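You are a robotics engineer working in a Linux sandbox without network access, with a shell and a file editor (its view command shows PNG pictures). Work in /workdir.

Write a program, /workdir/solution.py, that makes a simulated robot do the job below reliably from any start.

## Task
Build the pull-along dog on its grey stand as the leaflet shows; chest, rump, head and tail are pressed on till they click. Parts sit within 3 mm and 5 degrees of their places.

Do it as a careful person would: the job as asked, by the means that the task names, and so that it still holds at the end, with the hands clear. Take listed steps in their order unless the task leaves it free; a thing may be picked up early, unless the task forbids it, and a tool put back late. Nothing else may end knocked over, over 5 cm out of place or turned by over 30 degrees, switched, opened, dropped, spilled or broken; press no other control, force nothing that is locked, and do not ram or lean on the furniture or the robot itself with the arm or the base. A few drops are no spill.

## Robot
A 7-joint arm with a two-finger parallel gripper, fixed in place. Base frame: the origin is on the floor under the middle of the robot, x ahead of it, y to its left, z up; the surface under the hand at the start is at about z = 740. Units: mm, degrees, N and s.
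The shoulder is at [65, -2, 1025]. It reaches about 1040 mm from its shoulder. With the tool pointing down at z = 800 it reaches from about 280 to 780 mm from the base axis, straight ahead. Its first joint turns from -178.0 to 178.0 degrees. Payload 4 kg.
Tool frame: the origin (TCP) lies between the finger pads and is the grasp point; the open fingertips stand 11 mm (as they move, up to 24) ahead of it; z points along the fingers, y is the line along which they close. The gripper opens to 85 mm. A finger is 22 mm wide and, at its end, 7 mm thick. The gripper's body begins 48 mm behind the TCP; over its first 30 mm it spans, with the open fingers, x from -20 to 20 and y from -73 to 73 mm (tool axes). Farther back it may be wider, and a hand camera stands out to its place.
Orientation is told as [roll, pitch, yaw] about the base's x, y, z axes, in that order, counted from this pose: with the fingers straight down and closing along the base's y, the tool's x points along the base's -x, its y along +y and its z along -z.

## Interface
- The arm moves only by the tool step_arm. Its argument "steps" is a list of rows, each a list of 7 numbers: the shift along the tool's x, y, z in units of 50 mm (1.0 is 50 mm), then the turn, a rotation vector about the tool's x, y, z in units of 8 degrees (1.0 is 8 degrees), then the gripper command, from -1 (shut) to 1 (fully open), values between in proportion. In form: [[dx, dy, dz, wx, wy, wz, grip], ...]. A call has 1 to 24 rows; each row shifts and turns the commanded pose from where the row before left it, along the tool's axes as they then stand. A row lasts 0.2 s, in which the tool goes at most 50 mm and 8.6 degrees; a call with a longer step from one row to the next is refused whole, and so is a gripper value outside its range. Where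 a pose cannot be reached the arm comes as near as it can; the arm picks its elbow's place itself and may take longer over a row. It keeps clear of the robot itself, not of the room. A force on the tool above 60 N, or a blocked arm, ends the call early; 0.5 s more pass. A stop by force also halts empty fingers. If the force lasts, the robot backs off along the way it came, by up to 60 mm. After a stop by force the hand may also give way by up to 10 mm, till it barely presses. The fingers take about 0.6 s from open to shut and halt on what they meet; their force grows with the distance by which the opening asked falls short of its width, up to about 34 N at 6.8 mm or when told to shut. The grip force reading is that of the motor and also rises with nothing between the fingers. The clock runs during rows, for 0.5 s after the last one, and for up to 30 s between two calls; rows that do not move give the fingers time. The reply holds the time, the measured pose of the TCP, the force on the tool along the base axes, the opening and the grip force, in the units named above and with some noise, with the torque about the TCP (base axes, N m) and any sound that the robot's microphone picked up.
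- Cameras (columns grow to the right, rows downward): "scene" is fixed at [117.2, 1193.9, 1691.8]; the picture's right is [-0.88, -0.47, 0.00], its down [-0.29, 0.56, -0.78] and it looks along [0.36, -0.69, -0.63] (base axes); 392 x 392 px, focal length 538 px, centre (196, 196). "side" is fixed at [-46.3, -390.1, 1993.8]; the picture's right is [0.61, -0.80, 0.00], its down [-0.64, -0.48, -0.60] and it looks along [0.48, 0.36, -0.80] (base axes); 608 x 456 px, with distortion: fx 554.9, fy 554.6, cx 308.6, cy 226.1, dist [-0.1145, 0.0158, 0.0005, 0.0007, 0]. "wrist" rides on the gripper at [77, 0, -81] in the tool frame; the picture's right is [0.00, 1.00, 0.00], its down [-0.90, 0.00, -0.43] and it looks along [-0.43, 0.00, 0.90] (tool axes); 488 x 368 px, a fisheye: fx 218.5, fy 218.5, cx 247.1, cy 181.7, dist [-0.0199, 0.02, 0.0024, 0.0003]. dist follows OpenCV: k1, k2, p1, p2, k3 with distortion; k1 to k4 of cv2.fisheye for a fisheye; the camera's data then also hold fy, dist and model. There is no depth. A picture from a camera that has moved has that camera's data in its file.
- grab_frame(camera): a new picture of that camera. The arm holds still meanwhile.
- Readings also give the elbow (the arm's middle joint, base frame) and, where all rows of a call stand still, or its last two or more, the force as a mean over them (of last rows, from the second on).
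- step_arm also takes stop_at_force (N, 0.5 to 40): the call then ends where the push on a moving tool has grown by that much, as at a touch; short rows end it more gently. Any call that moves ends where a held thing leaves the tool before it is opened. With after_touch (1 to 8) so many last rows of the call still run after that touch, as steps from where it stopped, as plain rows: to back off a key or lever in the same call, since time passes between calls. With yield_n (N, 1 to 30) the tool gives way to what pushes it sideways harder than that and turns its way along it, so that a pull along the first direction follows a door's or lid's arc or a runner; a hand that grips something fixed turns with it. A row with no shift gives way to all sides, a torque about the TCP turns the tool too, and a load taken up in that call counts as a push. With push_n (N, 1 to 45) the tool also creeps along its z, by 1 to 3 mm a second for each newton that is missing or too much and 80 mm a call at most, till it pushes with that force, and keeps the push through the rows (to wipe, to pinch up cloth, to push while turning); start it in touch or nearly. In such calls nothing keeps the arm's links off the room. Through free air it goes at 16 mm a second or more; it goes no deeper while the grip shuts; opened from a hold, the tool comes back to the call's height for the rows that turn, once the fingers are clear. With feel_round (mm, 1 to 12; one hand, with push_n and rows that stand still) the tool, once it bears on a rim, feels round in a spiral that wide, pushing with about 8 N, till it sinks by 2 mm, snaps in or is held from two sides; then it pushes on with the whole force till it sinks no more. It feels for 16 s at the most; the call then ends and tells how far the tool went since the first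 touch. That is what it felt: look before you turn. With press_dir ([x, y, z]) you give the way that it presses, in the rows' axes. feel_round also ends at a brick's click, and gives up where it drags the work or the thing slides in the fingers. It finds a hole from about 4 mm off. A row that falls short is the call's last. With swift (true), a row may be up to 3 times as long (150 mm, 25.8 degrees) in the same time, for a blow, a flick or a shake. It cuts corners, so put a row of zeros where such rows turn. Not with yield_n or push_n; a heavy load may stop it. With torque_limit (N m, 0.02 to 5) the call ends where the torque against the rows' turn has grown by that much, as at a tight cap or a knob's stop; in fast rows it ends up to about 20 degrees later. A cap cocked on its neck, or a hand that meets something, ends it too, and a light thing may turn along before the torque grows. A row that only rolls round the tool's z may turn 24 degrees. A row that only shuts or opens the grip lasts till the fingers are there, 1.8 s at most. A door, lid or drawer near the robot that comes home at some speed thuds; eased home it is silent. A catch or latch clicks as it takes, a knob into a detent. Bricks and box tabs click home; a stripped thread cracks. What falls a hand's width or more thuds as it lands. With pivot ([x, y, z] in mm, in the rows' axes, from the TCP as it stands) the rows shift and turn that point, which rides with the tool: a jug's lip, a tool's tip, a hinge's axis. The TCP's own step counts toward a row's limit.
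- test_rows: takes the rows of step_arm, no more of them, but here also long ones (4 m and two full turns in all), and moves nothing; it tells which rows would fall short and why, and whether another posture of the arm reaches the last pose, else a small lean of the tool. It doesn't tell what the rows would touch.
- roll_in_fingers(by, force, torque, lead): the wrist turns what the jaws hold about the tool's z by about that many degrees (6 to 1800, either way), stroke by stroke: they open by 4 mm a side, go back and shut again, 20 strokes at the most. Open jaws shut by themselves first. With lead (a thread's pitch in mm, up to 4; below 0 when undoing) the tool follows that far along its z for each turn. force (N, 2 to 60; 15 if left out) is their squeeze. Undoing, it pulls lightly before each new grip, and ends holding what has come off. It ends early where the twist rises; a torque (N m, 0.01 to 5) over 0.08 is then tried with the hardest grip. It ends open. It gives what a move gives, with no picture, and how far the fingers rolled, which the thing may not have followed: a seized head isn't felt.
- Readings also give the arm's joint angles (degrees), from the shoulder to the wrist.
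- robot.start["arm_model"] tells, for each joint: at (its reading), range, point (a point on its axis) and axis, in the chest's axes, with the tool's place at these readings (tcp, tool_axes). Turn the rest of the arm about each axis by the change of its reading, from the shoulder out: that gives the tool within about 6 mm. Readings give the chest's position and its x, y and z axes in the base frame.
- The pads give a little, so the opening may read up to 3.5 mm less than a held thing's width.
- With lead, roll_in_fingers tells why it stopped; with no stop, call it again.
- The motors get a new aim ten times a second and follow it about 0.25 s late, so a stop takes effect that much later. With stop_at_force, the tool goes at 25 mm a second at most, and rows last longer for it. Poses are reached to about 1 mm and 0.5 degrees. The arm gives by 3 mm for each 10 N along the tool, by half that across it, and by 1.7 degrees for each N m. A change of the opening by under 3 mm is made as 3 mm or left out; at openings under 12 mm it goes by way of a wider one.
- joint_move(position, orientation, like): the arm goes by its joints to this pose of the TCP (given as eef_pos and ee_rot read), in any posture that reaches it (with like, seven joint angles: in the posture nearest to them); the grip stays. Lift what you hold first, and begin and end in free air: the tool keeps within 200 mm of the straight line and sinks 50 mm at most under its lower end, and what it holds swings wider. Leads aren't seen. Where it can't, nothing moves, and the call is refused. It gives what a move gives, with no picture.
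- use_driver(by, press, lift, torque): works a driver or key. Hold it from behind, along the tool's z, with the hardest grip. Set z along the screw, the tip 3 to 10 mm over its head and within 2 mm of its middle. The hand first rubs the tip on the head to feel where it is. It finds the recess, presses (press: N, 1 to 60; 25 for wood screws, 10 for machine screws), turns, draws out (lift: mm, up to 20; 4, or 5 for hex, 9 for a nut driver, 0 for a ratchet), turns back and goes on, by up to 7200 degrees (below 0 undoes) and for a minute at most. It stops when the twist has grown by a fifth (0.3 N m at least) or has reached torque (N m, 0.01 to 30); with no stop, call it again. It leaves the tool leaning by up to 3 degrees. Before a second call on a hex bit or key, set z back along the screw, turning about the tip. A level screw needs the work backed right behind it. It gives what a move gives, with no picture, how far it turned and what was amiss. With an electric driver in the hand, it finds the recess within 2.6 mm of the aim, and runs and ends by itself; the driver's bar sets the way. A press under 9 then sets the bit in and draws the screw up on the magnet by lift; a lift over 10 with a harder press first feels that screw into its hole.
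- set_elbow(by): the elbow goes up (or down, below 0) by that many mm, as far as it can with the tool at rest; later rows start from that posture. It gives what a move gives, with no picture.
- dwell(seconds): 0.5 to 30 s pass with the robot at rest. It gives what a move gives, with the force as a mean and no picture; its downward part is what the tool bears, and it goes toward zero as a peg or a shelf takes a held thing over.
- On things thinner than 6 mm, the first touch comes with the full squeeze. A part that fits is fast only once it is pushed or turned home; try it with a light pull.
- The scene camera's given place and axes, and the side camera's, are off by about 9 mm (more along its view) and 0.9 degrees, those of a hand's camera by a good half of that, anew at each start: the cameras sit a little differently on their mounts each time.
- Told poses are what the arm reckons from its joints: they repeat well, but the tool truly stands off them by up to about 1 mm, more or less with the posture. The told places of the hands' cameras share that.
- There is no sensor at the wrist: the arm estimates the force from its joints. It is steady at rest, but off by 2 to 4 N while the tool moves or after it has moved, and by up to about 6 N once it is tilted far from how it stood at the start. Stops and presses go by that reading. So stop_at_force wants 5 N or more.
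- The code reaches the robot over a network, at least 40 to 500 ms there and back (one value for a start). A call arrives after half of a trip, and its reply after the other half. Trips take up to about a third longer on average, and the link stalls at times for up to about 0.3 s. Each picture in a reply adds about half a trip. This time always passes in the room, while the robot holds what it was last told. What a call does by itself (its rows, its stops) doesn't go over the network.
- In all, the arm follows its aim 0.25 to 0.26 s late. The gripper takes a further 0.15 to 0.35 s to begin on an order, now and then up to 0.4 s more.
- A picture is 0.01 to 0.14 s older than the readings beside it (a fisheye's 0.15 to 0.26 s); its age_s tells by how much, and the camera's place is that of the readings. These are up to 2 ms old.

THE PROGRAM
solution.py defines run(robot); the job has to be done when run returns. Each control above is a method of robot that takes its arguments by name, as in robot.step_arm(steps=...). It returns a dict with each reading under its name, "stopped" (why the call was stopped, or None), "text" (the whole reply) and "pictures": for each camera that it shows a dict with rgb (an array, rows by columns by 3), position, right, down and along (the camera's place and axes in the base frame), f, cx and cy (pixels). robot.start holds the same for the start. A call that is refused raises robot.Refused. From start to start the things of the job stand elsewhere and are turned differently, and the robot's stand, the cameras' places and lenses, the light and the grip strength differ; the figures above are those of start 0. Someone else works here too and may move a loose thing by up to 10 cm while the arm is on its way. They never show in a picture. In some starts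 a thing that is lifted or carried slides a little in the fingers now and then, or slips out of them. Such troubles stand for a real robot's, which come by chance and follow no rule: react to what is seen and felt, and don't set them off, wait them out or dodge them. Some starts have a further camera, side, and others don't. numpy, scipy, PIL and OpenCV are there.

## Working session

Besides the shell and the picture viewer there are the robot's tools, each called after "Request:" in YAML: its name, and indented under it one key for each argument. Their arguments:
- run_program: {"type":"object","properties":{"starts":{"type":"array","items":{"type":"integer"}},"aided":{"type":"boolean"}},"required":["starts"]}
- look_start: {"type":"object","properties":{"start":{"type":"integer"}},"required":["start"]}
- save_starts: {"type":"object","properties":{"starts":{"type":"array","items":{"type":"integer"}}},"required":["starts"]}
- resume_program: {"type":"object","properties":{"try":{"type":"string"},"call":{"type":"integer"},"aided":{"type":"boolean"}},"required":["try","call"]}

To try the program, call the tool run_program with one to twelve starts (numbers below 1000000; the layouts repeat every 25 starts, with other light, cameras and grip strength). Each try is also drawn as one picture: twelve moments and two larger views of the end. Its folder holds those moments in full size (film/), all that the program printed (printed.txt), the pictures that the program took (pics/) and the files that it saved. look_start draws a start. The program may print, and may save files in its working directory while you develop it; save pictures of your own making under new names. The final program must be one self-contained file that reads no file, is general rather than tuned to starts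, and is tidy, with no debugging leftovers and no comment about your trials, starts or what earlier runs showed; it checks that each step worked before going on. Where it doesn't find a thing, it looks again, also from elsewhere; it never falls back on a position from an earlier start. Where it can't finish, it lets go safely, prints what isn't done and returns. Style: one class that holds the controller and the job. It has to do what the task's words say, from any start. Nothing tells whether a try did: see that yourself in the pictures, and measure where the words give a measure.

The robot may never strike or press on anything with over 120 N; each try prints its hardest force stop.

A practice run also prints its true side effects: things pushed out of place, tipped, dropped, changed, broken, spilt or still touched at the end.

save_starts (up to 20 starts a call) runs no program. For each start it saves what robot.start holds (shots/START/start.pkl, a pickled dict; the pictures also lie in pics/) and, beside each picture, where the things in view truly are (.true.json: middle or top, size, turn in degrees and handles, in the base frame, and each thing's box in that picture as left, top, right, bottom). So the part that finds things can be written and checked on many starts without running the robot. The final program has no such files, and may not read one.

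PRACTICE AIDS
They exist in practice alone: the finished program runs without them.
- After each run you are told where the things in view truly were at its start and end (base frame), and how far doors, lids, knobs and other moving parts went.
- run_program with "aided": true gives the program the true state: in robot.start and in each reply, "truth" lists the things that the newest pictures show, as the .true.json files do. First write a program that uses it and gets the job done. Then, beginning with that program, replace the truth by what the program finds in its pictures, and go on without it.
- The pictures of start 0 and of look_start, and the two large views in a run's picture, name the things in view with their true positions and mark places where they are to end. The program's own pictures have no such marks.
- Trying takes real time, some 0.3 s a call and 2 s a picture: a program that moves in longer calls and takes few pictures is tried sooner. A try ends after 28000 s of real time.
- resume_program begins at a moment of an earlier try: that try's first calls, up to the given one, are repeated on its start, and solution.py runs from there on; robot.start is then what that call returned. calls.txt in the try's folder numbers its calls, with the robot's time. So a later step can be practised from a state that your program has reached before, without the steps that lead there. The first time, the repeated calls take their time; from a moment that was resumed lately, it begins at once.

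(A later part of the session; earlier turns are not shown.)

```bash
cd /workdir; cat src/a_head.py src/b_models.py src/b_parts.py
```

```text
"""Builds the pull-along dog on its stand.

Every part has a model made of convex solids. The wrist camera finds the parts by matching these
models to its pictures, a planner chooses grasps (and regrasps on the table, where a part lies the
wrong way or far out), and each part is measured again in the fingers before it is put in place.
Units are mm, degrees and N; a pose is a 4 x 4 matrix, in the base frame unless told otherwise.
"""
import itertools
from collections import Counter
from functools import lru_cache
from types import SimpleNamespace

import cv2
import numpy as np
from scipy.spatial import ConvexHull, cKDTree
from scipy.spatial.transform import Rotation

TABLE_Z = 740.0
X, Y, Z = np.eye(3)
DOWN = np.diag([-1.0, 1.0, -1.0])  # the tool's axes at roll = pitch = yaw = 0


# ---------------------------------------------------------------- poses

def pose(place=(0, 0, 0), turn=(0, 0, 0)):
    """The pose at a place, turned by a rotation vector in degrees or by a matrix."""
    T = np.eye(4)
    turn = np.asarray(turn, float)
    T[:3, :3] = turn if turn.ndim == 2 else Rotation.from_rotvec(turn, degrees=True).as_matrix()
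    T[:3, 3] = place
    return T


def inverse(T):
    return pose(-T[:3, :3].T @ T[:3, 3], T[:3, :3].T)


def apply(T, points):
    return np.asarray(points, float) @ T[:3, :3].T + T[:3, 3]


def shifted(T, by):
    return pose(by) @ T


def turn_of(R):
    """The rotation vector of a matrix or pose, in degrees."""
    return Rotation.from_matrix(R[:3, :3]).as_rotvec(degrees=True)


def unit(v):
    v = np.asarray(v, float)
    return v / (np.linalg.norm(v, axis=-1, keepdims=True) + 1e-12)


def angle(a, b):
    return np.degrees(np.arccos(np.clip(np.sum(unit(a) * unit(b), axis=-1), -1, 1)))


def heading(degrees):
    return np.array([np.cos(np.radians(degrees)), np.sin(np.radians(degrees)), 0.0])


def bearing(v):
    return float(np.degrees(np.arctan2(v[1], v[0])))


def swing(a, b):
    """The least turn that takes direction a to direction b, as a pose."""
    axis = np.cross(unit(a), unit(b))
    if np.linalg.norm(axis) < 1e-6:
        axis = np.cross(a, Y if abs(unit(a)[1]) < 0.9 else X)
    return pose(turn=unit(axis) * angle(a, b))


def between(a, b, share):
    return shifted(a, share * (b - a)[:3, 3]) @ pose(turn=share * turn_of(inverse(a) @ b))


def upright_tool(place, yaw):
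    return pose(place, yaw * Z) @ pose(turn=DOWN)


# ---------------------------------------------------------------- models

TABLE, ORANGE, RED, BLUE, WOOD, BROWN, GREY, BLACK, PAPER, SHADE = range(10)
BOTH = (-1, 1)


def box(x, y, z):
    return np.array(list(itertools.product(x, y, z)), float)


def lathe(profile, axis=2, centre=(0, 0, 0), sides=24):
    """The points of a round body from (position along the axis, radius) pairs."""
    a = np.arange(sides) * 2 * np.pi / sides
    rings = [np.c_[r * np.cos(a), r * np.sin(a), np.full(sides, h)] for h, r in profile]
    return np.roll(np.vstack(rings), axis + 1, axis=1) + centre


def solid(colour, points, facing=None):
    """A convex solid with samples along its edges. With `facing` it is a flat mark on a face."""
    hull = ConvexHull(points)
    samples = []
    for i, (corners, neighbours) in enumerate(zip(hull.simplices, hull.neighbors)):
        for k, j in enumerate(neighbours):
            n1, n2 = hull.equations[i, :3], hull.equations[j, :3]
            a, b = points[np.delete(corners, k)]
            length = np.linalg.norm(b - a)
            if j > i and n1 @ n2 < 0.9999 and length > 0.5:
                count = int(np.ceil(length / (2.5 if length < 250 else 8)))
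                samples += [np.r_[a + (b - a) * (s + 0.5) / count, (b - a) / length, n1, n2]
                            for s in range(count)]
    corners, edges = points[hull.vertices], np.array(samples).reshape(-1, 4, 3)
    middle = (corners.min(0) + corners.max(0)) / 2
    probes = np.r_[corners, edges[:, 0]]
    probes = probes[np.unique((probes / 5).round(), axis=0, return_index=True)[1]]
    return SimpleNamespace(colour=colour, corners=corners, facing=facing, middle=middle, edges=edges,
                           probes=probes, radius=np.linalg.norm(corners - middle, axis=1).max(),
                           planes=np.unique(hull.equations.round(4), axis=0))


def spot(centre, facing, radius, colour=SHADE):
    """A round hole or painted spot."""
    axis = int(np.argmax(np.abs(facing)))
    return solid(colour, lathe([(-0.1, radius), (0.1, radius)], axis, centre, 12), facing)


def body_block(end, radius):
    """The block of chest or rump, with one upper edge rounded."""
    a = np.radians(np.linspace(0, 90, 7))
    side = np.r_[[(-47, 0), (-47, 44), (47, 0)],
                 np.c_[47 - radius + radius * np.cos(a), 44 - radius + radius * np.sin(a)]]
    return np.array([(end * x, y, z) for x, z in side for y in (-20, 20)])


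def build_models():
    """Each thing in its own frame: x toward the dog's nose and z up, as built."""
    ball = lathe([(5 * np.sin(a), max(5 * np.cos(a), 0.01)) for a in np.radians(range(-90, 91, 30))], sides=12)
    skull = (box((-18, 18), (-15, 15), (5, 37))[:, None] + ball).reshape(-1, 3)
    flap = [(8.8, 7.5), (13.15, -25.2), (7.7, -32.5), (2.5, -36)]
    return {
        "stand": [solid(GREY, box((-60, 60), (-45, 45), (0, 4))),
                  solid(GREY, box((-97, 97), (-17.7, 17.7), (4, 30)))]
        + [solid(GREY, np.r_[box((96.5 * s, 100 * s), (-14, 14), (4, 30)),
                             box((100 * s, 102 * s), (-14, 14), (38, 38))]) for s in BOTH]
        + [solid(GREY, box((-14, 14), (21 * s, 25 * s), (4, 41))) for s in BOTH],
        "block": [solid(WOOD, box((-75, 75), (-20, 20), (0, 50)))],
        "leaflet": [solid(PAPER, np.array([(x, 210.0 * s, z) for x, z in ((0, 0), (146, 265), (190, 0)) for s in BOTH]))],
        "chassis": [solid(WOOD, box((-95, 95), (-20, 20), (0, 18))),
                    solid(RED, lathe([(95, 2.85), (105, 2.85)], 0, (0, 0, 13), 12)),
                    solid(RED, lathe([(104.3, 3), (106.3, 5.3), (111.4, 5.3), (113.4, 3)], 0, (0, 0, 13), 12))]
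        + [solid(WOOD, lathe([(18, 4), (30, 4)], 2, (x, 0, 0), 12)) for x in (83, 33, -17, -83)]
        + [solid(SHADE, box((60 * s - 4.5, 60 * s + 4.5), (-19.5, 19.5), (17.9, 18.1)), Z) for s in BOTH],
        "wheels": [solid(WOOD, lathe([(-24, 4), (24, 4)], 1, sides=12))]
        + [solid(RED, lathe([(24 * s, 21), (25 * s, 22), (33 * s, 22), (34 * s, 21)], 1)) for s in BOTH]
        + [solid(WOOD, lathe([(34 * s, 8), (35 * s, 7)], 1, sides=12), s * Y) for s in BOTH],
        "chest": [solid(ORANGE, body_block(1, 11)), solid(WOOD, box((13.2, 27), (-6.9, 6.9), (44, 70)))]
        + [spot((x, 0, 0), -Z, 4.3) for x in (35, -15)],
        "rump": [solid(ORANGE, body_block(-1, 20)), spot((-18, 0, 44), Z, 4.25)]
        + [spot((x, 0, 0), -Z, 4.3) for x in (31, -35)]
        + [spot((x, 20 * s, z), s * Y, r) for s in BOTH for x, z, r in ((-0.4, 21, 14), (24.4, 29, 7))],
        "collar": [solid(BLUE, lathe([(0, 18), (1, 19), (9, 19), (10, 18)]))]
        + [spot((0, 0, 5 + 5 * s), s * Z, 10.8) for s in BOTH],
        "head": [solid(ORANGE, skull),
                 solid(ORANGE, lathe([(21, 14.5), (53, 10), (56, 7)], 0, (0, 0, 17), 16)),
                 solid(BLACK, lathe([(56, 4), (59, 6), (64, 3)], 0, (0, 0, 18.5), 12)),
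                 solid(SHADE, box((-7.3, 7.3), (-7.3, 7.3), (-0.1, 0.1)), -Z)]
        + [spot((-4, 10.5 * s, 42), Z, 3.2) for s in BOTH]
        + [spot((13.5, 20 * s, 29.5), s * Y, 2.5) for s in BOTH],
        "ear": [solid(BROWN, box((-8.7, 8.7), (-5.5, 10.7), (0, 7.5))),
                solid(BROWN, np.array([(s * x, y, z) for x, z in flap for s in BOTH for y in (10.7, 15.9)])),
                solid(WOOD, lathe([(-12, 2.9), (0, 2.9)], sides=12))],
        "tail": [solid(WOOD, lathe([(-12, 4), (0, 4)], sides=12)),
                 solid(BROWN, lathe([(0, 7), (5.5, 7), (6.5, 4.5)], sides=16)),
                 solid(BROWN, lathe([(5.5, 4.7), (39, 3.2)], sides=12)),
                 solid(BROWN, lathe([(39, 5.5), (42.4, 8.9), (50.6, 8.9), (54, 5.5)], sides=16))],
    }


MODELS = build_models()


def tip_ahead(gap):
    """How far the fingertips stand ahead of the TCP at this opening."""
    return np.sqrt(57.5 ** 2 - (gap / 2 - 5.7) ** 2) - 33.0


@lru_cache(maxsize=None)
def hand_model(gap):
    """The fingers and the palm in the tool frame at this opening; the two pads come first."""
    y, z = gap / 2, tip_ahead(gap)
    pads = [solid(BLACK, np.r_[box((-8.6, 8.6), (s * (y + 0.4), s * (y + 6.9)), (z, z)),
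                               box((-10.8, 10.8), (s * (y + 0.4), s * (y + 6.9)), (z - 7, z - 37.7))]) for s in BOTH]
    slabs = [(8, [(y + 7, z - 3), (y + 11, z - 7), (y + 15, z - 36), (y + 7, z - 38)]),
             (14, [(y + 2, z - 38), (y + 16, z - 35), (y + 31, z - 47), (y + 30, z - 57), (y + 2, z - 50)]),
             (19.5, [(y + 2, z - 41), (y + 12, z - 41), (y + 14, z - 50), (20, -80), (7, -76)]),
             (12, [(y + 19, z - 46), (y + 31, z - 46), (68, -75), (66, -92), (30, -90), (50, -68)])]
    fingers = [solid(BLACK, np.array([(x, s * a, b) for a, b in outline for x in (-half, half)]))
               for half, outline in slabs for s in BOTH]
    palm = solid(BLACK, np.r_[box((-20, 20), (-30, 30), (-55, -55)), box((-37, 37), (-42, 42), (-78, -150))])
    return pads + fingers + [palm]


# What the hand carries behind its fingers: the camera, two housings and the wrist.
WRIST = [solid(BLACK, apply(pose((77, 0, -81), -25.4 * Y), box((-16, 16), (-18, 18), (-28, 3)))),
         solid(BLACK, box((35, 80), (-47, 47), (-135, -178))),
         solid(BLACK, box((-58, -35), (-18, 18), (-98, -140))),
         solid(BLACK, lathe([(-150, 49), (-360, 49)], sides=8))]


def thing(kind, T, model=None):
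    """Something in the room. A held thing's pose, like the hand's, is in the tool frame."""
    return SimpleNamespace(name=object(), kind=kind, pose=T, model=model or MODELS[kind],
                           held=False, built=False, clicked=False, askew=False, views=[])


def cast(origin, rays, model):
    """Where each ray from the origin first enters the model: (distance, colour)."""
    nearest, colour = np.full(len(rays), np.inf), np.full(len(rays), TABLE)
    for s in model:
        to = s.middle - origin
        near = np.flatnonzero(to @ to - np.maximum(rays @ to, 0) ** 2 < s.radius ** 2)
        if len(near):
            rate = rays[near] @ s.planes[:, :3].T
            at = -(s.planes[:, :3] @ origin + s.planes[:, 3]) / np.where(rate == 0, 1e-12, rate)
            enter = np.where(rate < 0, at, 0).max(1)
            hit = (enter < np.where(rate >= 0, at, np.inf).min(1)) & (enter < nearest[near])
            nearest[near[hit]], colour[near[hit]] = enter[hit], s.colour
    return nearest, colour


def distance_to(model, points, limit=25.0):
    """A lower bound of the least distance of the points from the model, below 0 inside."""
    for s in model:
        if s.facing is None:
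            near = points[((points - s.middle) ** 2).sum(1) < (s.radius + limit) ** 2]
            if len(near):
                limit = min(limit, (near @ s.planes[:, :3].T + s.planes[:, 3]).max(1).min())
    return limit


def probes_of(model):
    return np.vstack([s.probes for s in model if s.facing is None])


def corners_of(model):
    return np.vstack([s.corners for s in model if s.facing is None])


def space_between(a, at_a, b, at_b):
    """About how far two models at these poses are apart, up to 25 mm."""
    b_in_a = inverse(at_a) @ at_b
    space = distance_to(b, apply(inverse(b_in_a), probes_of(a)))
    return distance_to(a, apply(b_in_a, probes_of(b)), space) if 0 < space < 25 else space


def middle_of(item):
    corners = corners_of(item.model)
    return apply(item.pose, (corners.min(0) + corners.max(0)) / 2)


def resting(model, up, place, yaw, height=TABLE_Z):
    """The pose of a model that rests with that axis up, with its middle over the place."""
    T = pose(turn=yaw * Z) @ swing(up, Z)
    corners = corners_of(model)
    middle = apply(T, (corners.min(0) + corners.max(0)) / 2)
    return shifted(T, (place[0] - middle[0], place[1] - middle[1], height - apply(T, corners)[:, 2].min()))


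def tipped(model, T, up):
    """The pose in which a model comes to rest from this one, with that axis up."""
    return resting(model, up, middle_of(thing(None, T, model)),
                   bearing((swing(T[:3, :3] @ up, Z) @ T @ inverse(swing(up, Z)))[:3, 0]))


# ---------------------------------------------------------------- parts and steps

def part_facts(rests, steady, grips, topples=(), spins=None, low=False, entry=12.0, swerve=(0, 0, 0), press_at=None):
    """What is known of a kind of part.

    rests: the axes that can point up when it lies about; it may be put down with the first `steady` of them.
    grips: (centre, closing direction, depths of the fingertips beyond the centre, cost).
    topples: (axis that points up when it is let go, axis that points up once it has tipped over).
    spins: the axis that it is round about, and its middle if the two ends are alike.
    low: it lies so low that a tilted hand has to take it with a corner of the pads.
    entry: how far it sinks after it first meets its host; swerve: how far aside it has to come down.
    press_at: for a part that clicks, where a fingertip can press it home.
    """
    alike = [np.eye(4)]
    if spins is not None:
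        axis, middle = spins
        alike = [pose(turn=a * axis) for a in range(0, 360, 30)]
        if middle is not None:
            alike += [S @ pose(2 * np.asarray(middle, float), 180 * X) for S in alike]
    return SimpleNamespace(rests=unit(rests), placings=unit([(up, up) for up in rests[:steady]] + list(topples)),
                           grips=grips, alike=np.array(alike), asides=(0, -6.5, 6.5) if low else (0,),
                           entry=entry, swerve=np.array(swerve), press_at=press_at)


def askance(centres, across, up, depth):
    """Grips that are turned against a part's faces, for where the arm cannot reach it squarely."""
    return [(centre, apply(pose(turn=a * up), across), (depth,), ASKANCE) for centre in centres for a in (-30, 30)]


ASKANCE = 14
ROUND_Z = [heading(a) for a in range(0, 180, 30)]
PARTS = {
    "chassis": part_facts(
        [Z, Y, -Y, (0, 0.6, -0.8), (0, -0.6, -0.8)], 3,
        [((x, 0, 9), Y, (6.5, 2, -2), cost) for x, cost in ((-29, 0), (29, 0), (0, 2), (-45, 2), (45, 2))]
        + [((x, 0, 25), X, (3, -2), 10) for x in (33, -17)] + [((8, 12 * s, 9), Z, (6, 2), 6) for s in BOTH],
        topples=[((0, 0.72 * s, 0.69), Z) for s in BOTH] + [((0, 0.98 * s, -0.17), s * Y) for s in BOTH], entry=10),
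    "wheels": part_facts(
        [Z, Y], 2,
        [((0, 0, 0), Y, (12,), 0)] + [((0, y, 0), d[[0, 2, 1]], (8,), 8 + abs(y) / 5) for y in (0, -29, 29) for d in ROUND_Z],
        spins=(Y, (0, 0, 0)), entry=9),
    "chest": part_facts(
        [Z, Y, -Y, X, -X, (0.56, 0, -0.83)], 5,
        [((x, 0, 28), Y, (8, 2), abs(x - 8) / 8) for x in (8, -20)] + [((x, 0, 22), Z, (10, 2), 3) for x in (-10, -28)]
        + [((20, 0, z), d, (7, 2), 2) for z in (57, 62) for d in (X, Y)]
        + askance([(-20, 8 * s, 22) for s in BOTH], Z, Y, 6) + askance([(-15, 0, 30)], Y, Z, 6), press_at=(-10, 0, 44)),
    "rump": part_facts(
        [Z, Y, -Y, X, -X, -Z], 6,
        [((x, 0, z), d, (8, 2), abs(x) / 8 + 3 * d[2]) for x in (0, -22, 22) for z, d in ((28, Y), (22, Z))]
        + askance([(10, 8 * s, 22) for s in BOTH], Z, Y, 6) + askance([(4, 0, 30)], Y, Z, 6), press_at=(2, 0, 44)),
    "collar": part_facts(
        [Z, X], 1, [((0, 0, 5), d, (3.5, 1), 0) for d in ROUND_Z], spins=(Z, (0, 0, 5)), low=True, entry=26),
    "head": part_facts(
        [Z, Y, -Y, X, -Z], 5,
        [((0, 0, z), d, (10, 3), 3 * d[2]) for z, d in ((21, Y), (28, Y), (21, Z))]
        + [((0, 0, 34), heading(40 * s), (5, 2), 12) for s in BOTH], entry=16, press_at=(3, 0, 42)),
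    "ear": part_facts(
        [(0, 0.883, 0.469), -Y, -Z, (0.99, 0, 0.13), (-0.99, 0, 0.13)], 5,
        [((0, 2, 4), X, (3, 1.5), 0), ((0, 8, 3), X, (5, 1.5), 4), ((0, 13, -8), X, (5,), 5), ((0, 13, -25), X, (4, 1), 3),
         ((0, 5, 3), Y, (2.5,), 7), ((0, 5.2, -14.2), unit((0, -0.44, 0.9)), (3.5, 1), 7)],
        topples=[(up, (0, 0.883, 0.469)) for up in ((0, 0.26, 0.97), (0, 0.97, 0.26))], low=True, swerve=(0, 5, 0)),
    "tail": part_facts(
        [(1, 0, -0.045)], 1, [((0, 0, 46.5), d, (8, 4), 0) for d in ROUND_Z], spins=(Z, None), low=True, press_at=(0, 0, 54)),
}

# The leaflet's steps: the part, what it goes on, and where.
STEPS = [
    ("chassis", "stand", pose((0, 0, 30))),
    ("wheels", "chassis", pose((60, 0, 12))),
    ("wheels", "chassis", pose((-60, 0, 12))),
    ("chest", "chassis", pose((48, 0, 18))),
    ("rump", "chassis", pose((-48, 0, 18))),
    ("collar", "chest", pose((20, 0, 44))),
    ("head", "chest", pose((20, 0, 54))),
    ("ear", "head", pose((-4, 10.5, 42))),
    ("ear", "head", pose((-4, -10.5, 42), 180 * Z)),
    ("tail", "rump", pose((-18, 0, 44))),
]
COUNTS = Counter(["stand", "leaflet", "block"] + [kind for kind, _, _ in STEPS])
MAIN_COLOUR = {kind: max(model, key=lambda s: ConvexHull(s.corners).volume).colour for kind, model in MODELS.items()}
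LEAST_PATCH = {GREY: 3000, PAPER: 8000, ORANGE: 500, RED: 120, BLUE: 120, WOOD: 1200, BROWN: 100}  # in square mm
LEAST_AGREED = {kind: 0.35 if colour in (BROWN, RED, BLUE) else 0.6 for kind, colour in MAIN_COLOUR.items()}
ALL_WAYS = np.array([np.sqrt(1 - z * z) * heading(137.5 * i) + z * Z for i, z in enumerate(np.linspace(-0.99, 0.99, 70))])


def same_pose(a, b, shift, turn):
    """Whether two things are of a kind and lie alike, within a shift and a turn."""
    if a.kind != b.kind or np.linalg.norm(middle_of(a) - middle_of(b)) > shift:
        return False
    alike = PARTS[a.kind].alike if a.kind in PARTS else [np.eye(4), pose(turn=180 * Z)]
    return min(np.linalg.norm(turn_of(inverse(a.pose) @ b.pose @ S)) for S in alike) < turn


@lru_cache(maxsize=None)
def grasps_of(kind):
    """All grasps of a part: the tool's poses in the part's frame, the widths and the costs."""
    model = MODELS[kind]
    points = np.vstack([np.r_[s.corners, s.edges[:, 0]] for s in model])
    tools, widths, costs = [], [], []
    for centre, across, depths, cost in PARTS[kind].grips:
        first = unit(np.cross(across, np.cross(Z, across))) if abs(across[2]) < 0.99 else X
        for a, depth, aside in itertools.product(range(0, 360, 15), depths, PARTS[kind].asides):
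            along = apply(pose(turn=a * across), first)
            axes = np.c_[np.cross(across, along), across, along]
            x, y, z = ((points - centre) @ axes - (aside, 0, depth)).T
            pinched = y[(np.abs(x) < 11) & (z < 0) & (z > -37)]
            if len(pinched) < 4:
                continue
            width, off = np.ptp(pinched), (pinched.max() + pinched.min()) / 2
            if width > 75 or abs(off) > (8 if cost == ASKANCE else 1):
                continue
            tool = pose(centre, axes) @ pose((aside, off, depth - tip_ahead(width)))
            if space_between(hand_model(round(width) + 6) + WRIST, tool, model, np.eye(4)) > 1.5:
                tools += [tool, tool @ pose(turn=180 * Z)]
                widths += [width] * 2
                costs += [cost + (depths[0] - depth + abs(aside)) / 2] * 2
    return np.array(tools), np.array(widths), np.array(costs)


# ---------------------------------------------------------------- the arm

SHOULDER = np.array([60.0, 0.0, 1024.8])
UPPER_ARM, FOREARM, HAND = 420.8, 314.3, 309.5
CAMERA_PLACE, CAMERA_AXIS = np.array([77.0, 0.0, -81.0]), np.array([-0.43, 0.0, 0.9])


def postures(tools):
    """For each tool pose the easiest joint angles, and the strain in them (inf if out of reach)."""
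    def dot(a, b):
        return (a * b).sum(-1)

    tx, ty, tz, place = np.moveaxis(tools[:, :3], -1, 0)
    wrist = place - HAND * tz - SHOULDER
    span, out = np.linalg.norm(wrist, axis=1), unit(wrist)
    lift = np.arccos(np.clip((UPPER_ARM ** 2 + span ** 2 - FOREARM ** 2) / (2 * UPPER_ARM * span), -1, 1))[:, None]
    side = unit(np.cross(Z, out))
    best, least = np.zeros((len(tools), 7)), np.full(len(tools), np.inf)
    for swivel in np.radians([0, 20, -20, 40, -40]):
        upper = np.cos(lift) * out + np.sin(lift) * (np.cos(swivel) * np.cross(out, side) + np.sin(swivel) * side)
        fore = unit(wrist - UPPER_ARM * upper)
        y2, y4 = unit(np.cross(Z, upper)), unit(np.cross(upper, fore))
        q = np.degrees([np.arctan2(upper[:, 1], upper[:, 0]), np.arccos(np.clip(upper[:, 2], -1, 1)),
                        -np.arctan2(dot(fore, y2), dot(fore, np.cross(y2, upper))), np.radians(angle(upper, fore)),
                        -np.arctan2(dot(tz, y4), dot(tz, np.cross(y4, fore))), np.radians(angle(fore, tz)),
                        np.arctan2(dot(fore, ty), dot(fore, tx))]).T
        over = np.abs(q[:, 4]) > 100
        q[over] = (q[over] * (1, 1, 1, 1, 1, -1, 1) + (0, 0, 0, 0, 180, 0, 180) + 180) % 360 - 180
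        j4, j6, j7 = np.abs(q[:, [3, 5, 6]].T)
        strain = 6 * swivel ** 2 + (np.maximum(j7 - 130, 0) / 14) ** 2 + (np.maximum(j6 - 95, 0) / 8) ** 2
        strain += (np.maximum(20 - j6, 0) / 9) ** 2 + (np.maximum(40 - j4, 0) / 10) ** 2
        strain[(j4 < 14) | (j4 > 138) | (j6 > 112) | (j7 > 166)] = np.inf
        best[strain < least] = q[strain < least]
        least = np.minimum(strain, least)
    return best, least


def within_reach(tool):
    """The pose, drawn in or out so that the elbow is neither stretched nor folded."""
    wrist = tool[:3, 3] - HAND * tool[:3, 2] - SHOULDER
    out = np.hypot(*wrist[:2])
    limits = np.sqrt(np.maximum(np.array([300.0, 712.0]) ** 2 - wrist[2] ** 2, 0))
    return shifted(tool, unit(wrist * (1, 1, 0)) * (np.clip(out, *limits) - out))


def tool_at(joints):
    """The tool's pose at these joint angles, to about a centimetre."""
    T = pose(SHOULDER)
    for q, axis, length in zip(joints, (Z, Y, -Z, Y, -Z, Y, -Z), (0, UPPER_ARM, 0, FOREARM, 0, HAND, 0)):
        T = T @ pose(turn=q * axis) @ pose(length * Z)
    return T @ pose(turn=180 * Z)
```

```bash
cd /workdir; cat src/c_camera.py src/d_motion.py src/e_vision.py
```

```text
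# ---------------------------------------------------------------- pictures

# How each colour looks beside the table's, as (red-green, green-blue, log brightness):
# its looks from full light to deep shade, and the spread round them.
LOOKS = {
    TABLE: ([(0, 0, 0.1), (0.018, 0.012, -0.8)], (0.006, 0.007, 0.12)),
    ORANGE: ([(0.115, 0.06, -0.45), (0.19, 0.125, -0.8), (0.165, 0.105, -1.3)], (0.016, 0.012, 0.15)),
    RED: ([(0.2, 0.02, -0.65), (0.38, 0.025, -0.8), (0.34, 0.03, -1.3)], (0.04, 0.014, 0.17)),
    BLUE: ([(-0.05, -0.14, -0.45), (-0.11, -0.25, -0.9)], (0.018, 0.03, 0.17)),
    WOOD: ([(0.04, 0.033, -0.15), (0.06, 0.063, -0.4), (0.075, 0.07, -1.0)], (0.007, 0.009, 0.12)),
    BROWN: ([(0.03, -0.02, -0.88), (0.085, 0.03, -1.45)], (0.011, 0.013, 0.13)),
    GREY: ([(-0.015, -0.037, -0.6), (-0.006, -0.028, -1.25)], (0.006, 0.008, 0.1)),
    BLACK: ([(-0.012, -0.025, -1.4), (0, -0.01, -2.3)], (0.016, 0.018, 0.15)),
    PAPER: ([(-0.009, -0.026, 0.1), (-0.005, -0.02, -0.35)], (0.005, 0.006, 0.1)),
}


def to_pixels(lens, points):
    """Pixels of points that are given in the fisheye camera's own frame."""
    r = np.hypot(points[..., 0], points[..., 1]) + 1e-9
    t = np.arctan2(r, points[..., 2])
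    k = lens["dist"]
    scale = t * (1 + t ** 2 * (k[0] + t ** 2 * (k[1] + t ** 2 * (k[2] + t ** 2 * k[3])))) / r
    return points[..., :2] * scale[..., None] * (lens["f"], lens["fy"]) + (lens["cx"], lens["cy"])


def to_rays(lens, pixels):
    xy = (pixels - (lens["cx"], lens["cy"])) / (lens["f"], lens["fy"])
    d = np.linalg.norm(xy, axis=-1) + 1e-9
    t, k = d, lens["dist"]
    for _ in range(6):
        t = d / (1 + t ** 2 * (k[0] + t ** 2 * (k[1] + t ** 2 * (k[2] + t ** 2 * k[3]))))
    return np.concatenate([xy * (np.sin(t) / d)[..., None], np.cos(t)[..., None]], axis=-1)


def sample(image, pixels):
    """The image at a two-dimensional array of pixel positions, interpolated."""
    pixels = pixels.astype(np.float32)
    return cv2.remap(image, pixels[..., 0], pixels[..., 1], cv2.INTER_LINEAR)


def colour_shares(balanced):
    """For each pixel of a white-balanced picture, how likely each colour is."""
    soft = cv2.GaussianBlur(balanced, (0, 0), 0.7)
    r, g, b = np.moveaxis(soft, -1, 0)
    total = r + g + b + 0.03
    look = np.stack([(r - g) / total, (g - b) / total, np.log(total / 3)], axis=-1)
    shares = []
    for colour in sorted(LOOKS):
        looks, spread = map(np.float32, LOOKS[colour])
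        least = np.inf
        for a, b in zip(looks / spread, looks[1:] / spread):
            off = look / spread - a
            off -= np.clip(off @ (b - a) / ((b - a) @ (b - a)), 0, 1)[..., None] * (b - a)
            least = np.minimum(least, np.einsum("ijk,ijk->ij", off, off))
        shares.append((1 + least / 6) ** -3 / np.sqrt(spread.prod()))
    shares = np.array(shares) / np.sum(shares, axis=0)
    shade = np.clip((-0.55 - look[..., 2]) / 0.7, 0, 1)
    return np.concatenate([shares, shade[None]]).astype(np.float32)


# ---------------------------------------------------------------- the robot at work

OPEN = 85.0
REGRASP = 12.0  # the cost of putting a part down and taking it anew
BACK_OFF = 55.0  # how far behind a grasp the hand stops to look
LYING = np.array([8, 8, 0.4, 0.3, 0.3, 8.0])  # how far off a pose may be: three shifts, three turns
FREE = np.array([6, 6, 6, 8, 8, 8.0])
SETTLED = np.array([1.5, 1.5, 0.4, 0.2, 0.2, 0.8])
MOUNT = np.array([5, 5, 8, 0.5, 0.5, 0.5])
HELD = np.array([2.5, 0.4, 1.0, 0.5, 3.0, 0.5])


class DogBuilder:
    """Controls the arm and builds the dog. A step that goes amiss raises RuntimeError and is tried anew."""

    def __init__(self, robot):
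        self.robot = robot
        self.mount = np.eye(4)  # where the wrist camera truly sits, in the frame that is told for it
        self.items = []
        self.load = None
        self.grip = 1.0
        self.clicked = False
        self.setbacks = 0
        self.chance = np.random.default_rng(0)
        self.read(robot.start)

    def find(self, kind):
        return next((item for item in self.items if item.kind == kind), None)

    def forget(self, *gone):
        self.items = [item for item in self.items if item not in gone]

    # ------------------------------------------------------------ moving

    def read(self, reply):
        turn = Rotation.from_euler("xyz", reply["ee_rot"], degrees=True).as_matrix()
        self.tool = pose(reply["eef_pos"], turn @ DOWN)
        self.joints = np.array(reply["joint angles"], float)
        self.gap = reply["finger_gap"]
        self.force = np.array(reply["force"], float)
        self.stopped = reply.get("stopped")
        self.clicked |= any(sound in reply.get("text", "").partition("heard:")[2].split("\n")[0] for sound in ("snap", "click"))

    def follow(self, waypoints, stride=40.0, **options):
        """Goes through the waypoints in straight rows, till a call is stopped."""
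        path = []
        for a, b in zip([self.tool] + waypoints, waypoints):
            count = int(max(np.linalg.norm((b - a)[:3, 3]) / stride, np.linalg.norm(turn_of(inverse(a) @ b)) / 7)) + 1
            path += [between(a, b, (i + 1) / count) for i in range(count)]
        for first in range(0, len(path), 22):
            part = path[first:first + 22]
            steps = [inverse(a) @ b for a, b in zip([self.tool] + part, part)]
            rows = [np.r_[T[:3, 3] / 50, turn_of(T) / 8] for T in steps]
            pieces = int(max(np.linalg.norm(rows[0][:3]), np.linalg.norm(rows[0][3:])) / 0.98) + 1
            if pieces > 3:
                raise RuntimeError("the arm fell short of its path")
            self.send([rows[0] / pieces] * pieces + rows[1:], **options)
            if self.stopped:
                break

    def send(self, rows, **options):
        steps = [[float(v) for v in row] + [self.grip] for row in rows]
        self.read(self.robot.step_arm(steps=steps, **options))

    def move(self, *waypoints, stride=40.0):
        """A move through free air."""
        self.follow(list(waypoints), stride)
        if self.stopped:
            raise RuntimeError(f"a move was stopped: {self.stopped}")
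        self.check_load()

    def set_gap(self, gap):
        self.grip = float(np.clip(2 * gap / OPEN - 1, -1, 1))
        self.send([np.zeros(6)] * 3)

    def check_load(self):
        if self.load is not None and self.gap < self.load.width - 5:
            raise RuntimeError(f"the {self.load.kind} slipped out of the fingers")

    def space_at(self, tool, gap, ignore=(), load=None):
        """How far the hand at this pose, and what it holds, is from everything else."""
        hand = hand_model(round(gap))
        bodies = [(hand[:4], tool, 4), (hand[4:] + WRIST, tool, -3)] + ([(load.model, tool @ load.pose, 4)] if load else [])
        space = 25.0
        for model, T, leeway in bodies:
            points = apply(T, probes_of(model))
            space = min(space, points[:, 2].min() - TABLE_Z + leeway)
            for item in self.items:
                if space > 0 and not item.held and item not in ignore:
                    reach = np.linalg.norm(np.ptp(corners_of(item.model), axis=0)) / 2 + 25
                    if ((points - middle_of(item)) ** 2).sum(1).min() < reach ** 2:
                        space = min(space, space_between(item.model, item.pose, model, T))
        return space

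    def route(self, target, joints, margin):
        """The lowest way to the target that keeps the margin, turning as the joints allow."""
        def space(tool):
            return self.space_at(tool, max(self.gap, 1), load=self.load)

        shares = np.linspace(0, 1, int(np.abs(joints - self.joints).max() / 5) + 4)
        swept = [tool_at(self.joints + f * (joints - self.joints)) for f in shares]
        start, end = self.tool[:3, 3] - swept[0][:3, 3], target[:3, 3] - swept[-1][:3, 3]
        swept = [shifted(T, start + f * (end - start)) for T, f in zip(swept, shares)]
        low = max(self.tool[2, 3], target[2, 3])
        leaving, arriving = min(space(self.tool) - 2, margin), min(space(target) - 2, margin)
        best, most = None, 4.0 - margin
        for lift, pull in sorted(itertools.product(range(0, 240, 25), (0, 70, 140)), key=sum):
            inward = [pull * np.sin(np.pi * f) ** 0.5 * unit(T[:3, 3] * (1, 1, 0)) for T, f in zip(swept, shares)]
            path = [within_reach(shifted(T, (low + lift - T[2, 3]) * Z - by)) for T, by in zip(swept, inward)]
            checks = [(T, margin) for T in path]
            checks += [(between(a, b, f), wanted) for f in (0.25, 0.5, 0.75)
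                       for a, b, wanted in ((self.tool, path[0], leaving), (path[-1], target, arriving))]
            spare = 0.0 if np.isfinite(postures(np.array(path))[1]).all() else -6.0
            for T, wanted in checks:
                if spare > most:
                    spare = min(spare, (space(T) - wanted) * margin / max(wanted, 4))
            if spare > most:
                best, most = path, spare
            if most >= 0:
                break
        if best is None:
            raise RuntimeError("there is no free way")
        return best

    def travel(self, target):
        """Takes the hand, and what it holds, over everything in between to the target."""
        joints, strain = (a[0] for a in postures(target[None]))
        if np.isinf(strain):
            raise RuntimeError("a place is out of reach")
        if self.load is None and abs(self.joints[2]) > 45:
            self.straighten()
        self.move(*self.route(target, joints, 18), stride=40 if self.load is None else 30)
        for _ in range(3):
            self.move(target)
            off = inverse(self.tool) @ target
            if np.linalg.norm(off[:3, 3]) < 4 and np.linalg.norm(turn_of(off)) < 2.5:
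                return
            self.note("off", off[:3, 3], turn_of(off), self.joints)
        raise RuntimeError("the arm fell short of its aim")

    def straighten(self):
        """Brings the elbow back up, high over the table."""
        side = np.clip(bearing(self.tool[:3, 3]), -45, 45)
        self.move(shifted(self.tool, max(1010 - self.tool[2, 3], 0) * Z))
        home = upright_tool(520 * heading(side) + 1040 * Z, side + (90 if self.joints[6] < 0 else -90))
        angles = Rotation.from_matrix(home[:3, :3] @ DOWN).as_euler("xyz", degrees=True)
        self.read(self.robot.joint_move(position=home[:3, 3].tolist(), orientation=angles.tolist(),
                                        like=postures(home[None])[0][0].tolist()))

    def look(self):
        self.read(self.robot.dwell(seconds=0.5))
        return self.make_view(self.robot.grab_frame(camera="wrist")["pictures"]["wrist"], self.tool, self.gap)

    # ------------------------------------------------------------ fitting models to pictures

    def make_view(self, picture, tool, gap):
        """A wrist picture, balanced on the table's colour, with what is needed to measure in it."""
        hand = thing("hand", np.eye(4), hand_model(round(gap * 4) / 4))
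        hand.held = True
        axes = np.array([picture["right"], picture["down"], picture["along"]], float).T
        told = pose(picture["position"], Rotation.from_matrix(axes).as_matrix())
        view = SimpleNamespace(lens=picture, told=told, tool=tool, hand=hand)
        rgb = picture["rgb"].astype(np.float32)
        rows, columns = rgb.shape[:2]
        pixels = np.stack(np.meshgrid(np.arange(columns), np.arange(rows)), axis=-1).astype(float)
        view.lit = (np.linalg.norm(pixels - (picture["cx"], picture["cy"]), axis=-1) < 232).astype(np.float32)
        view.lit[:3] = view.lit[-3:] = 0
        view.rays = to_rays(picture, pixels[::2, ::2])
        camera = self.camera(view)
        rays = view.rays[::3, ::3].reshape(-1, 3) @ camera[:3, :3].T
        bare = np.isinf(self.trace(view, rays, self.items + [hand])[0]) & self.on_table(camera[:3, 3], rays)
        colours, lit = rgb[::6, ::6].reshape(-1, 3), view.lit[::6, ::6].ravel() > 0
        colours = colours[lit & bare] if (lit & bare).sum() > 50 else colours[lit]
        bright = colours[colours.sum(1) >= np.percentile(colours.sum(1), 40)]
        unclipped = colours[colours.max(1) < 248]
        if len(unclipped) > 30:
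            unclipped = unclipped[unclipped.sum(1) >= np.percentile(unclipped.sum(1), 40)]
        tint = np.median(unit(unclipped if len(unclipped) > 18 else bright), axis=0)
        view.image = rgb / np.maximum(tint * np.median(bright[:, 2]) / tint[2], 1).astype(np.float32)
        view.shares = colour_shares(view.image)
        return view

    def on_table(self, origin, rays):
        """Which rays end on the table, whose extent is known from the stand on it."""
        x, y, _ = (origin + rays * (TABLE_Z - origin[2]) / np.minimum(rays[:, 2:], -1e-3)).T
        stand = self.find("stand")
        if stand is None:
            return (x > 300) & (x < 900) & (np.abs(y) < 560)
        return (np.abs(x - stand.pose[0, 3] - 25) < 385) & (np.abs(y - stand.pose[1, 3] + 15) < 635)

    def camera(self, view):
        return view.told @ self.mount

    @staticmethod
    def placed(item, view):
        return view.tool @ item.pose if item.held else item.pose

    def trace(self, view, rays, scene):
        """What rays from the camera meet first: (distance, colour)."""
        origin = self.camera(view)[:3, 3]
        nearest, colour = np.full(len(rays), np.inf), np.full(len(rays), TABLE)
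        for item in scene:
            back = inverse(self.placed(item, view))
            far, met = cast(apply(back, origin), rays @ back[:3, :3].T, item.model)
            colour = np.where(far < nearest, met, colour)
            nearest = np.minimum(far, nearest)
        return nearest, colour

    def outline(self, view, item, scene):
        """The points of a thing's outline that show in a view, with the colours on either side."""
        camera, T = self.camera(view), self.placed(item, view)
        back = inverse(camera)
        eye = apply(inverse(T), camera[:3, 3])
        rims, inner = [], []
        for s in item.model[:2] if item.kind == "hand" else item.model:
            facing = np.einsum("nki,ni->nk", s.edges[:, 2:], eye - s.edges[:, 0])
            if s.facing is None or s.facing @ unit(eye - s.middle) > 0.3:
                rims.append(s.edges[facing[:, 0] * facing[:, 1] < 0])
                inner += [s.colour] * len(rims[-1])
        rims, inner = np.concatenate(rims), np.array(inner)
        points = apply(T, rims[:, 0])
        far = np.linalg.norm(points - camera[:3, 3], axis=1)
        rays = (points - camera[:3, 3]) / far[:, None]
        along = rims[:, 1] @ T[:3, :3].T
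        outward = unit(np.cross(along, rays))
        outward *= np.sign(np.sum(outward * ((rims[:, 2] + rims[:, 3]) @ T[:3, :3].T), axis=1))[:, None]
        pixels = to_pixels(view.lens, apply(back, points))
        slope = np.stack([to_pixels(view.lens, apply(back, points + 0.1 * d)) - pixels for d in (X, Y, Z)], -1) * 10
        tangent = unit(np.einsum("nij,nj->ni", slope, along))
        normal = tangent[:, ::-1] * (1, -1)
        normal *= np.sign(np.einsum("ni,nij,nj->n", normal, slope, outward))[:, None]
        beside = [unit(rays + outward * px / view.lens["f"]) for px in (0.0, 2.0, -1.5)]
        depth, colour = (a.reshape(3, -1) for a in self.trace(view, np.vstack(beside), scene))
        shows = (depth[0] > far - 1.0) & (colour[1] != inner) & (colour[2] == inner) & (points[:, 2] > TABLE_Z - 3)
        shows &= (depth[1] > far - 6.0) & (sample(view.lit, pixels[None])[0] > 0.9)
        shows &= ~((colour[1] == SHADE) | ((inner == SHADE) & np.isin(colour[1], (TABLE, GREY, BLACK, BROWN))))
        return SimpleNamespace(points=points[shows], pixels=pixels[shows], normal=normal[shows],
                               tangent=tangent[shows], inner=inner[shows], outer=colour[1][shows],
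                               slope=np.einsum("ni,nij->nj", normal, slope)[shows])

    @staticmethod
    def find_edges(view, line, reach):
        """How many pixels outward of each outline point the picture's edge lies, and how clear it is."""
        steps = np.arange(-2 * np.ceil(reach) - 6, 2 * np.ceil(reach) + 7) / 2
        across = line.pixels[:, None] + steps[:, None] * line.normal[:, None]
        profile = np.mean([sample(view.image, across + t * line.tangent[:, None]) for t in (-1, 0, 1)], axis=0)
        shares = np.array([sample(s, across) for s in view.shares])
        shares[GREY] += 0.5 * shares[BLACK]
        shares[BROWN] += 0.5 * shares[BLACK]
        shares[BLACK] = np.maximum(shares[BLACK], shares[SHADE])
        own = shares[line.inner, np.arange(len(across))]
        step = profile[:, 6:-2] - profile[:, 2:-6]
        strength = np.linalg.norm(step + profile[:, 5:-3] - profile[:, 3:-5], axis=-1) / 2
        change = np.maximum(own[:, :-8], own[:, 1:-7]) - np.minimum(own[:, 8:], own[:, 7:-1])
        darker = np.clip(step.mean(-1) / 0.12, 0, 1)
        change = np.where((line.inner == SHADE)[:, None], darker, np.clip(change, 0, 1))
        peak = (strength[:, 1:-1] >= strength[:, :-2]) & (strength[:, 1:-1] >= strength[:, 2:])
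        clear = (np.minimum(strength / 0.12, 1) * np.sqrt(change))[:, 1:-1] * peak
        steps = steps[5:-5]
        best = np.argmax(clear * np.sqrt(strength[:, 1:-1]) / (1 + (steps / reach) ** 2), axis=1)
        n = np.arange(len(best))
        a, b, c = (strength[n, best + k] for k in range(3))
        return steps[best] + 0.25 * np.clip((a - c) / np.minimum(a - 2 * b + c, -1e-6), -1, 1), clear[n, best]

    def fit(self, views, groups, reaches=(6, 4, 2.5, 1.5, 1.5), mount=None):
        """Moves things so that their outlines lie on the edges in the views.

        A group is (things, spread): the things move as one body, and the spread tells how far
        off they may be (three shifts, three turns; in the tool's axes where they are held).
        With `mount`, such a spread for the camera on its mount, the camera is fitted too.
        Gives for each group the share of its outline that was found.
        """
        moving = [item for items, _ in groups for item in items]
        scene = moving + [item for item in self.items if item not in moving]
        spread = np.concatenate([s for _, s in groups] + [mount if mount is not None else np.full(6, 1e-4)])
        moved, found = np.zeros(len(spread)), None
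        for reach in reaches:
            centres = [middle_of(items[0]) for items, _ in groups]
            rows, offsets, weights, owners, colours = [], [], [], [], []
            for view in views:
                eye = self.camera(view)
                seen = [(g, item) for g, (items, _) in enumerate(groups) for item in items]
                for g, item in seen + ([(-1, view.hand)] if mount is not None else []):
                    line = self.outline(view, item, scene + [view.hand])
                    if len(line.points) == 0:
                        continue
                    offset, clear = self.find_edges(view, line, reach)
                    row = np.zeros((len(offset), len(spread)))
                    if g >= 0:
                        frame = view.tool if item.held else np.eye(4)
                        arm = line.points - apply(frame, centres[g])
                        row[:, 6 * g:6 * g + 3] = line.slope @ frame[:3, :3]
                        row[:, 6 * g + 3:6 * g + 6] = np.radians(np.cross(arm, line.slope) @ frame[:3, :3])
                    row[:, -6:-3] = -line.slope @ eye[:3, :3]
                    row[:, -3:] = -np.radians(np.cross(line.points - eye[:3, 3], line.slope) @ eye[:3, :3])
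                    rows.append(row), offsets.append(offset), weights.append(clear)
                    owners.append(np.full(len(offset), g)), colours.append(line.inner)
            if not rows:
                return [0.0] * len(groups)
            rows, offsets, weights, owners, colours = map(np.concatenate, (rows, offsets, weights, owners, colours))
            step, prior = np.zeros(len(spread)), spread ** -2.0
            for scale in (reach, reach / 2, reach / 3, reach / 3):
                w = weights / (1 + ((offsets - rows @ step) / scale) ** 2) ** 2 / max(scale, 0.7) ** 2
                step = np.linalg.solve(rows.T @ (rows * w[:, None]) + np.diag(prior),
                                       rows.T @ (w * offsets) - prior * moved)
            moved += step
            for (items, _), centre, s in zip(groups, centres, step.reshape(-1, 6)):
                for item in items:
                    item.pose = pose(centre + s[:3], s[3:]) @ shifted(item.pose, -centre)
            if mount is not None:
                self.mount = self.mount @ pose(step[-6:-3], step[-3:])
            found = np.minimum(weights * 2, 1) * np.exp(-((offsets - rows @ step) / 1.2) ** 2)
        shares = []
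        for g in range(len(groups)):
            mine = owners == g
            parts = [found[mine & (colours == c)] for c in np.unique(colours[mine])]
            worth = [np.sqrt(len(p)) for p in parts]
            shares.append(float(np.average([p.mean() for p in parts], weights=worth)) if mine.sum() > 12 else 0.0)
        return shares
```

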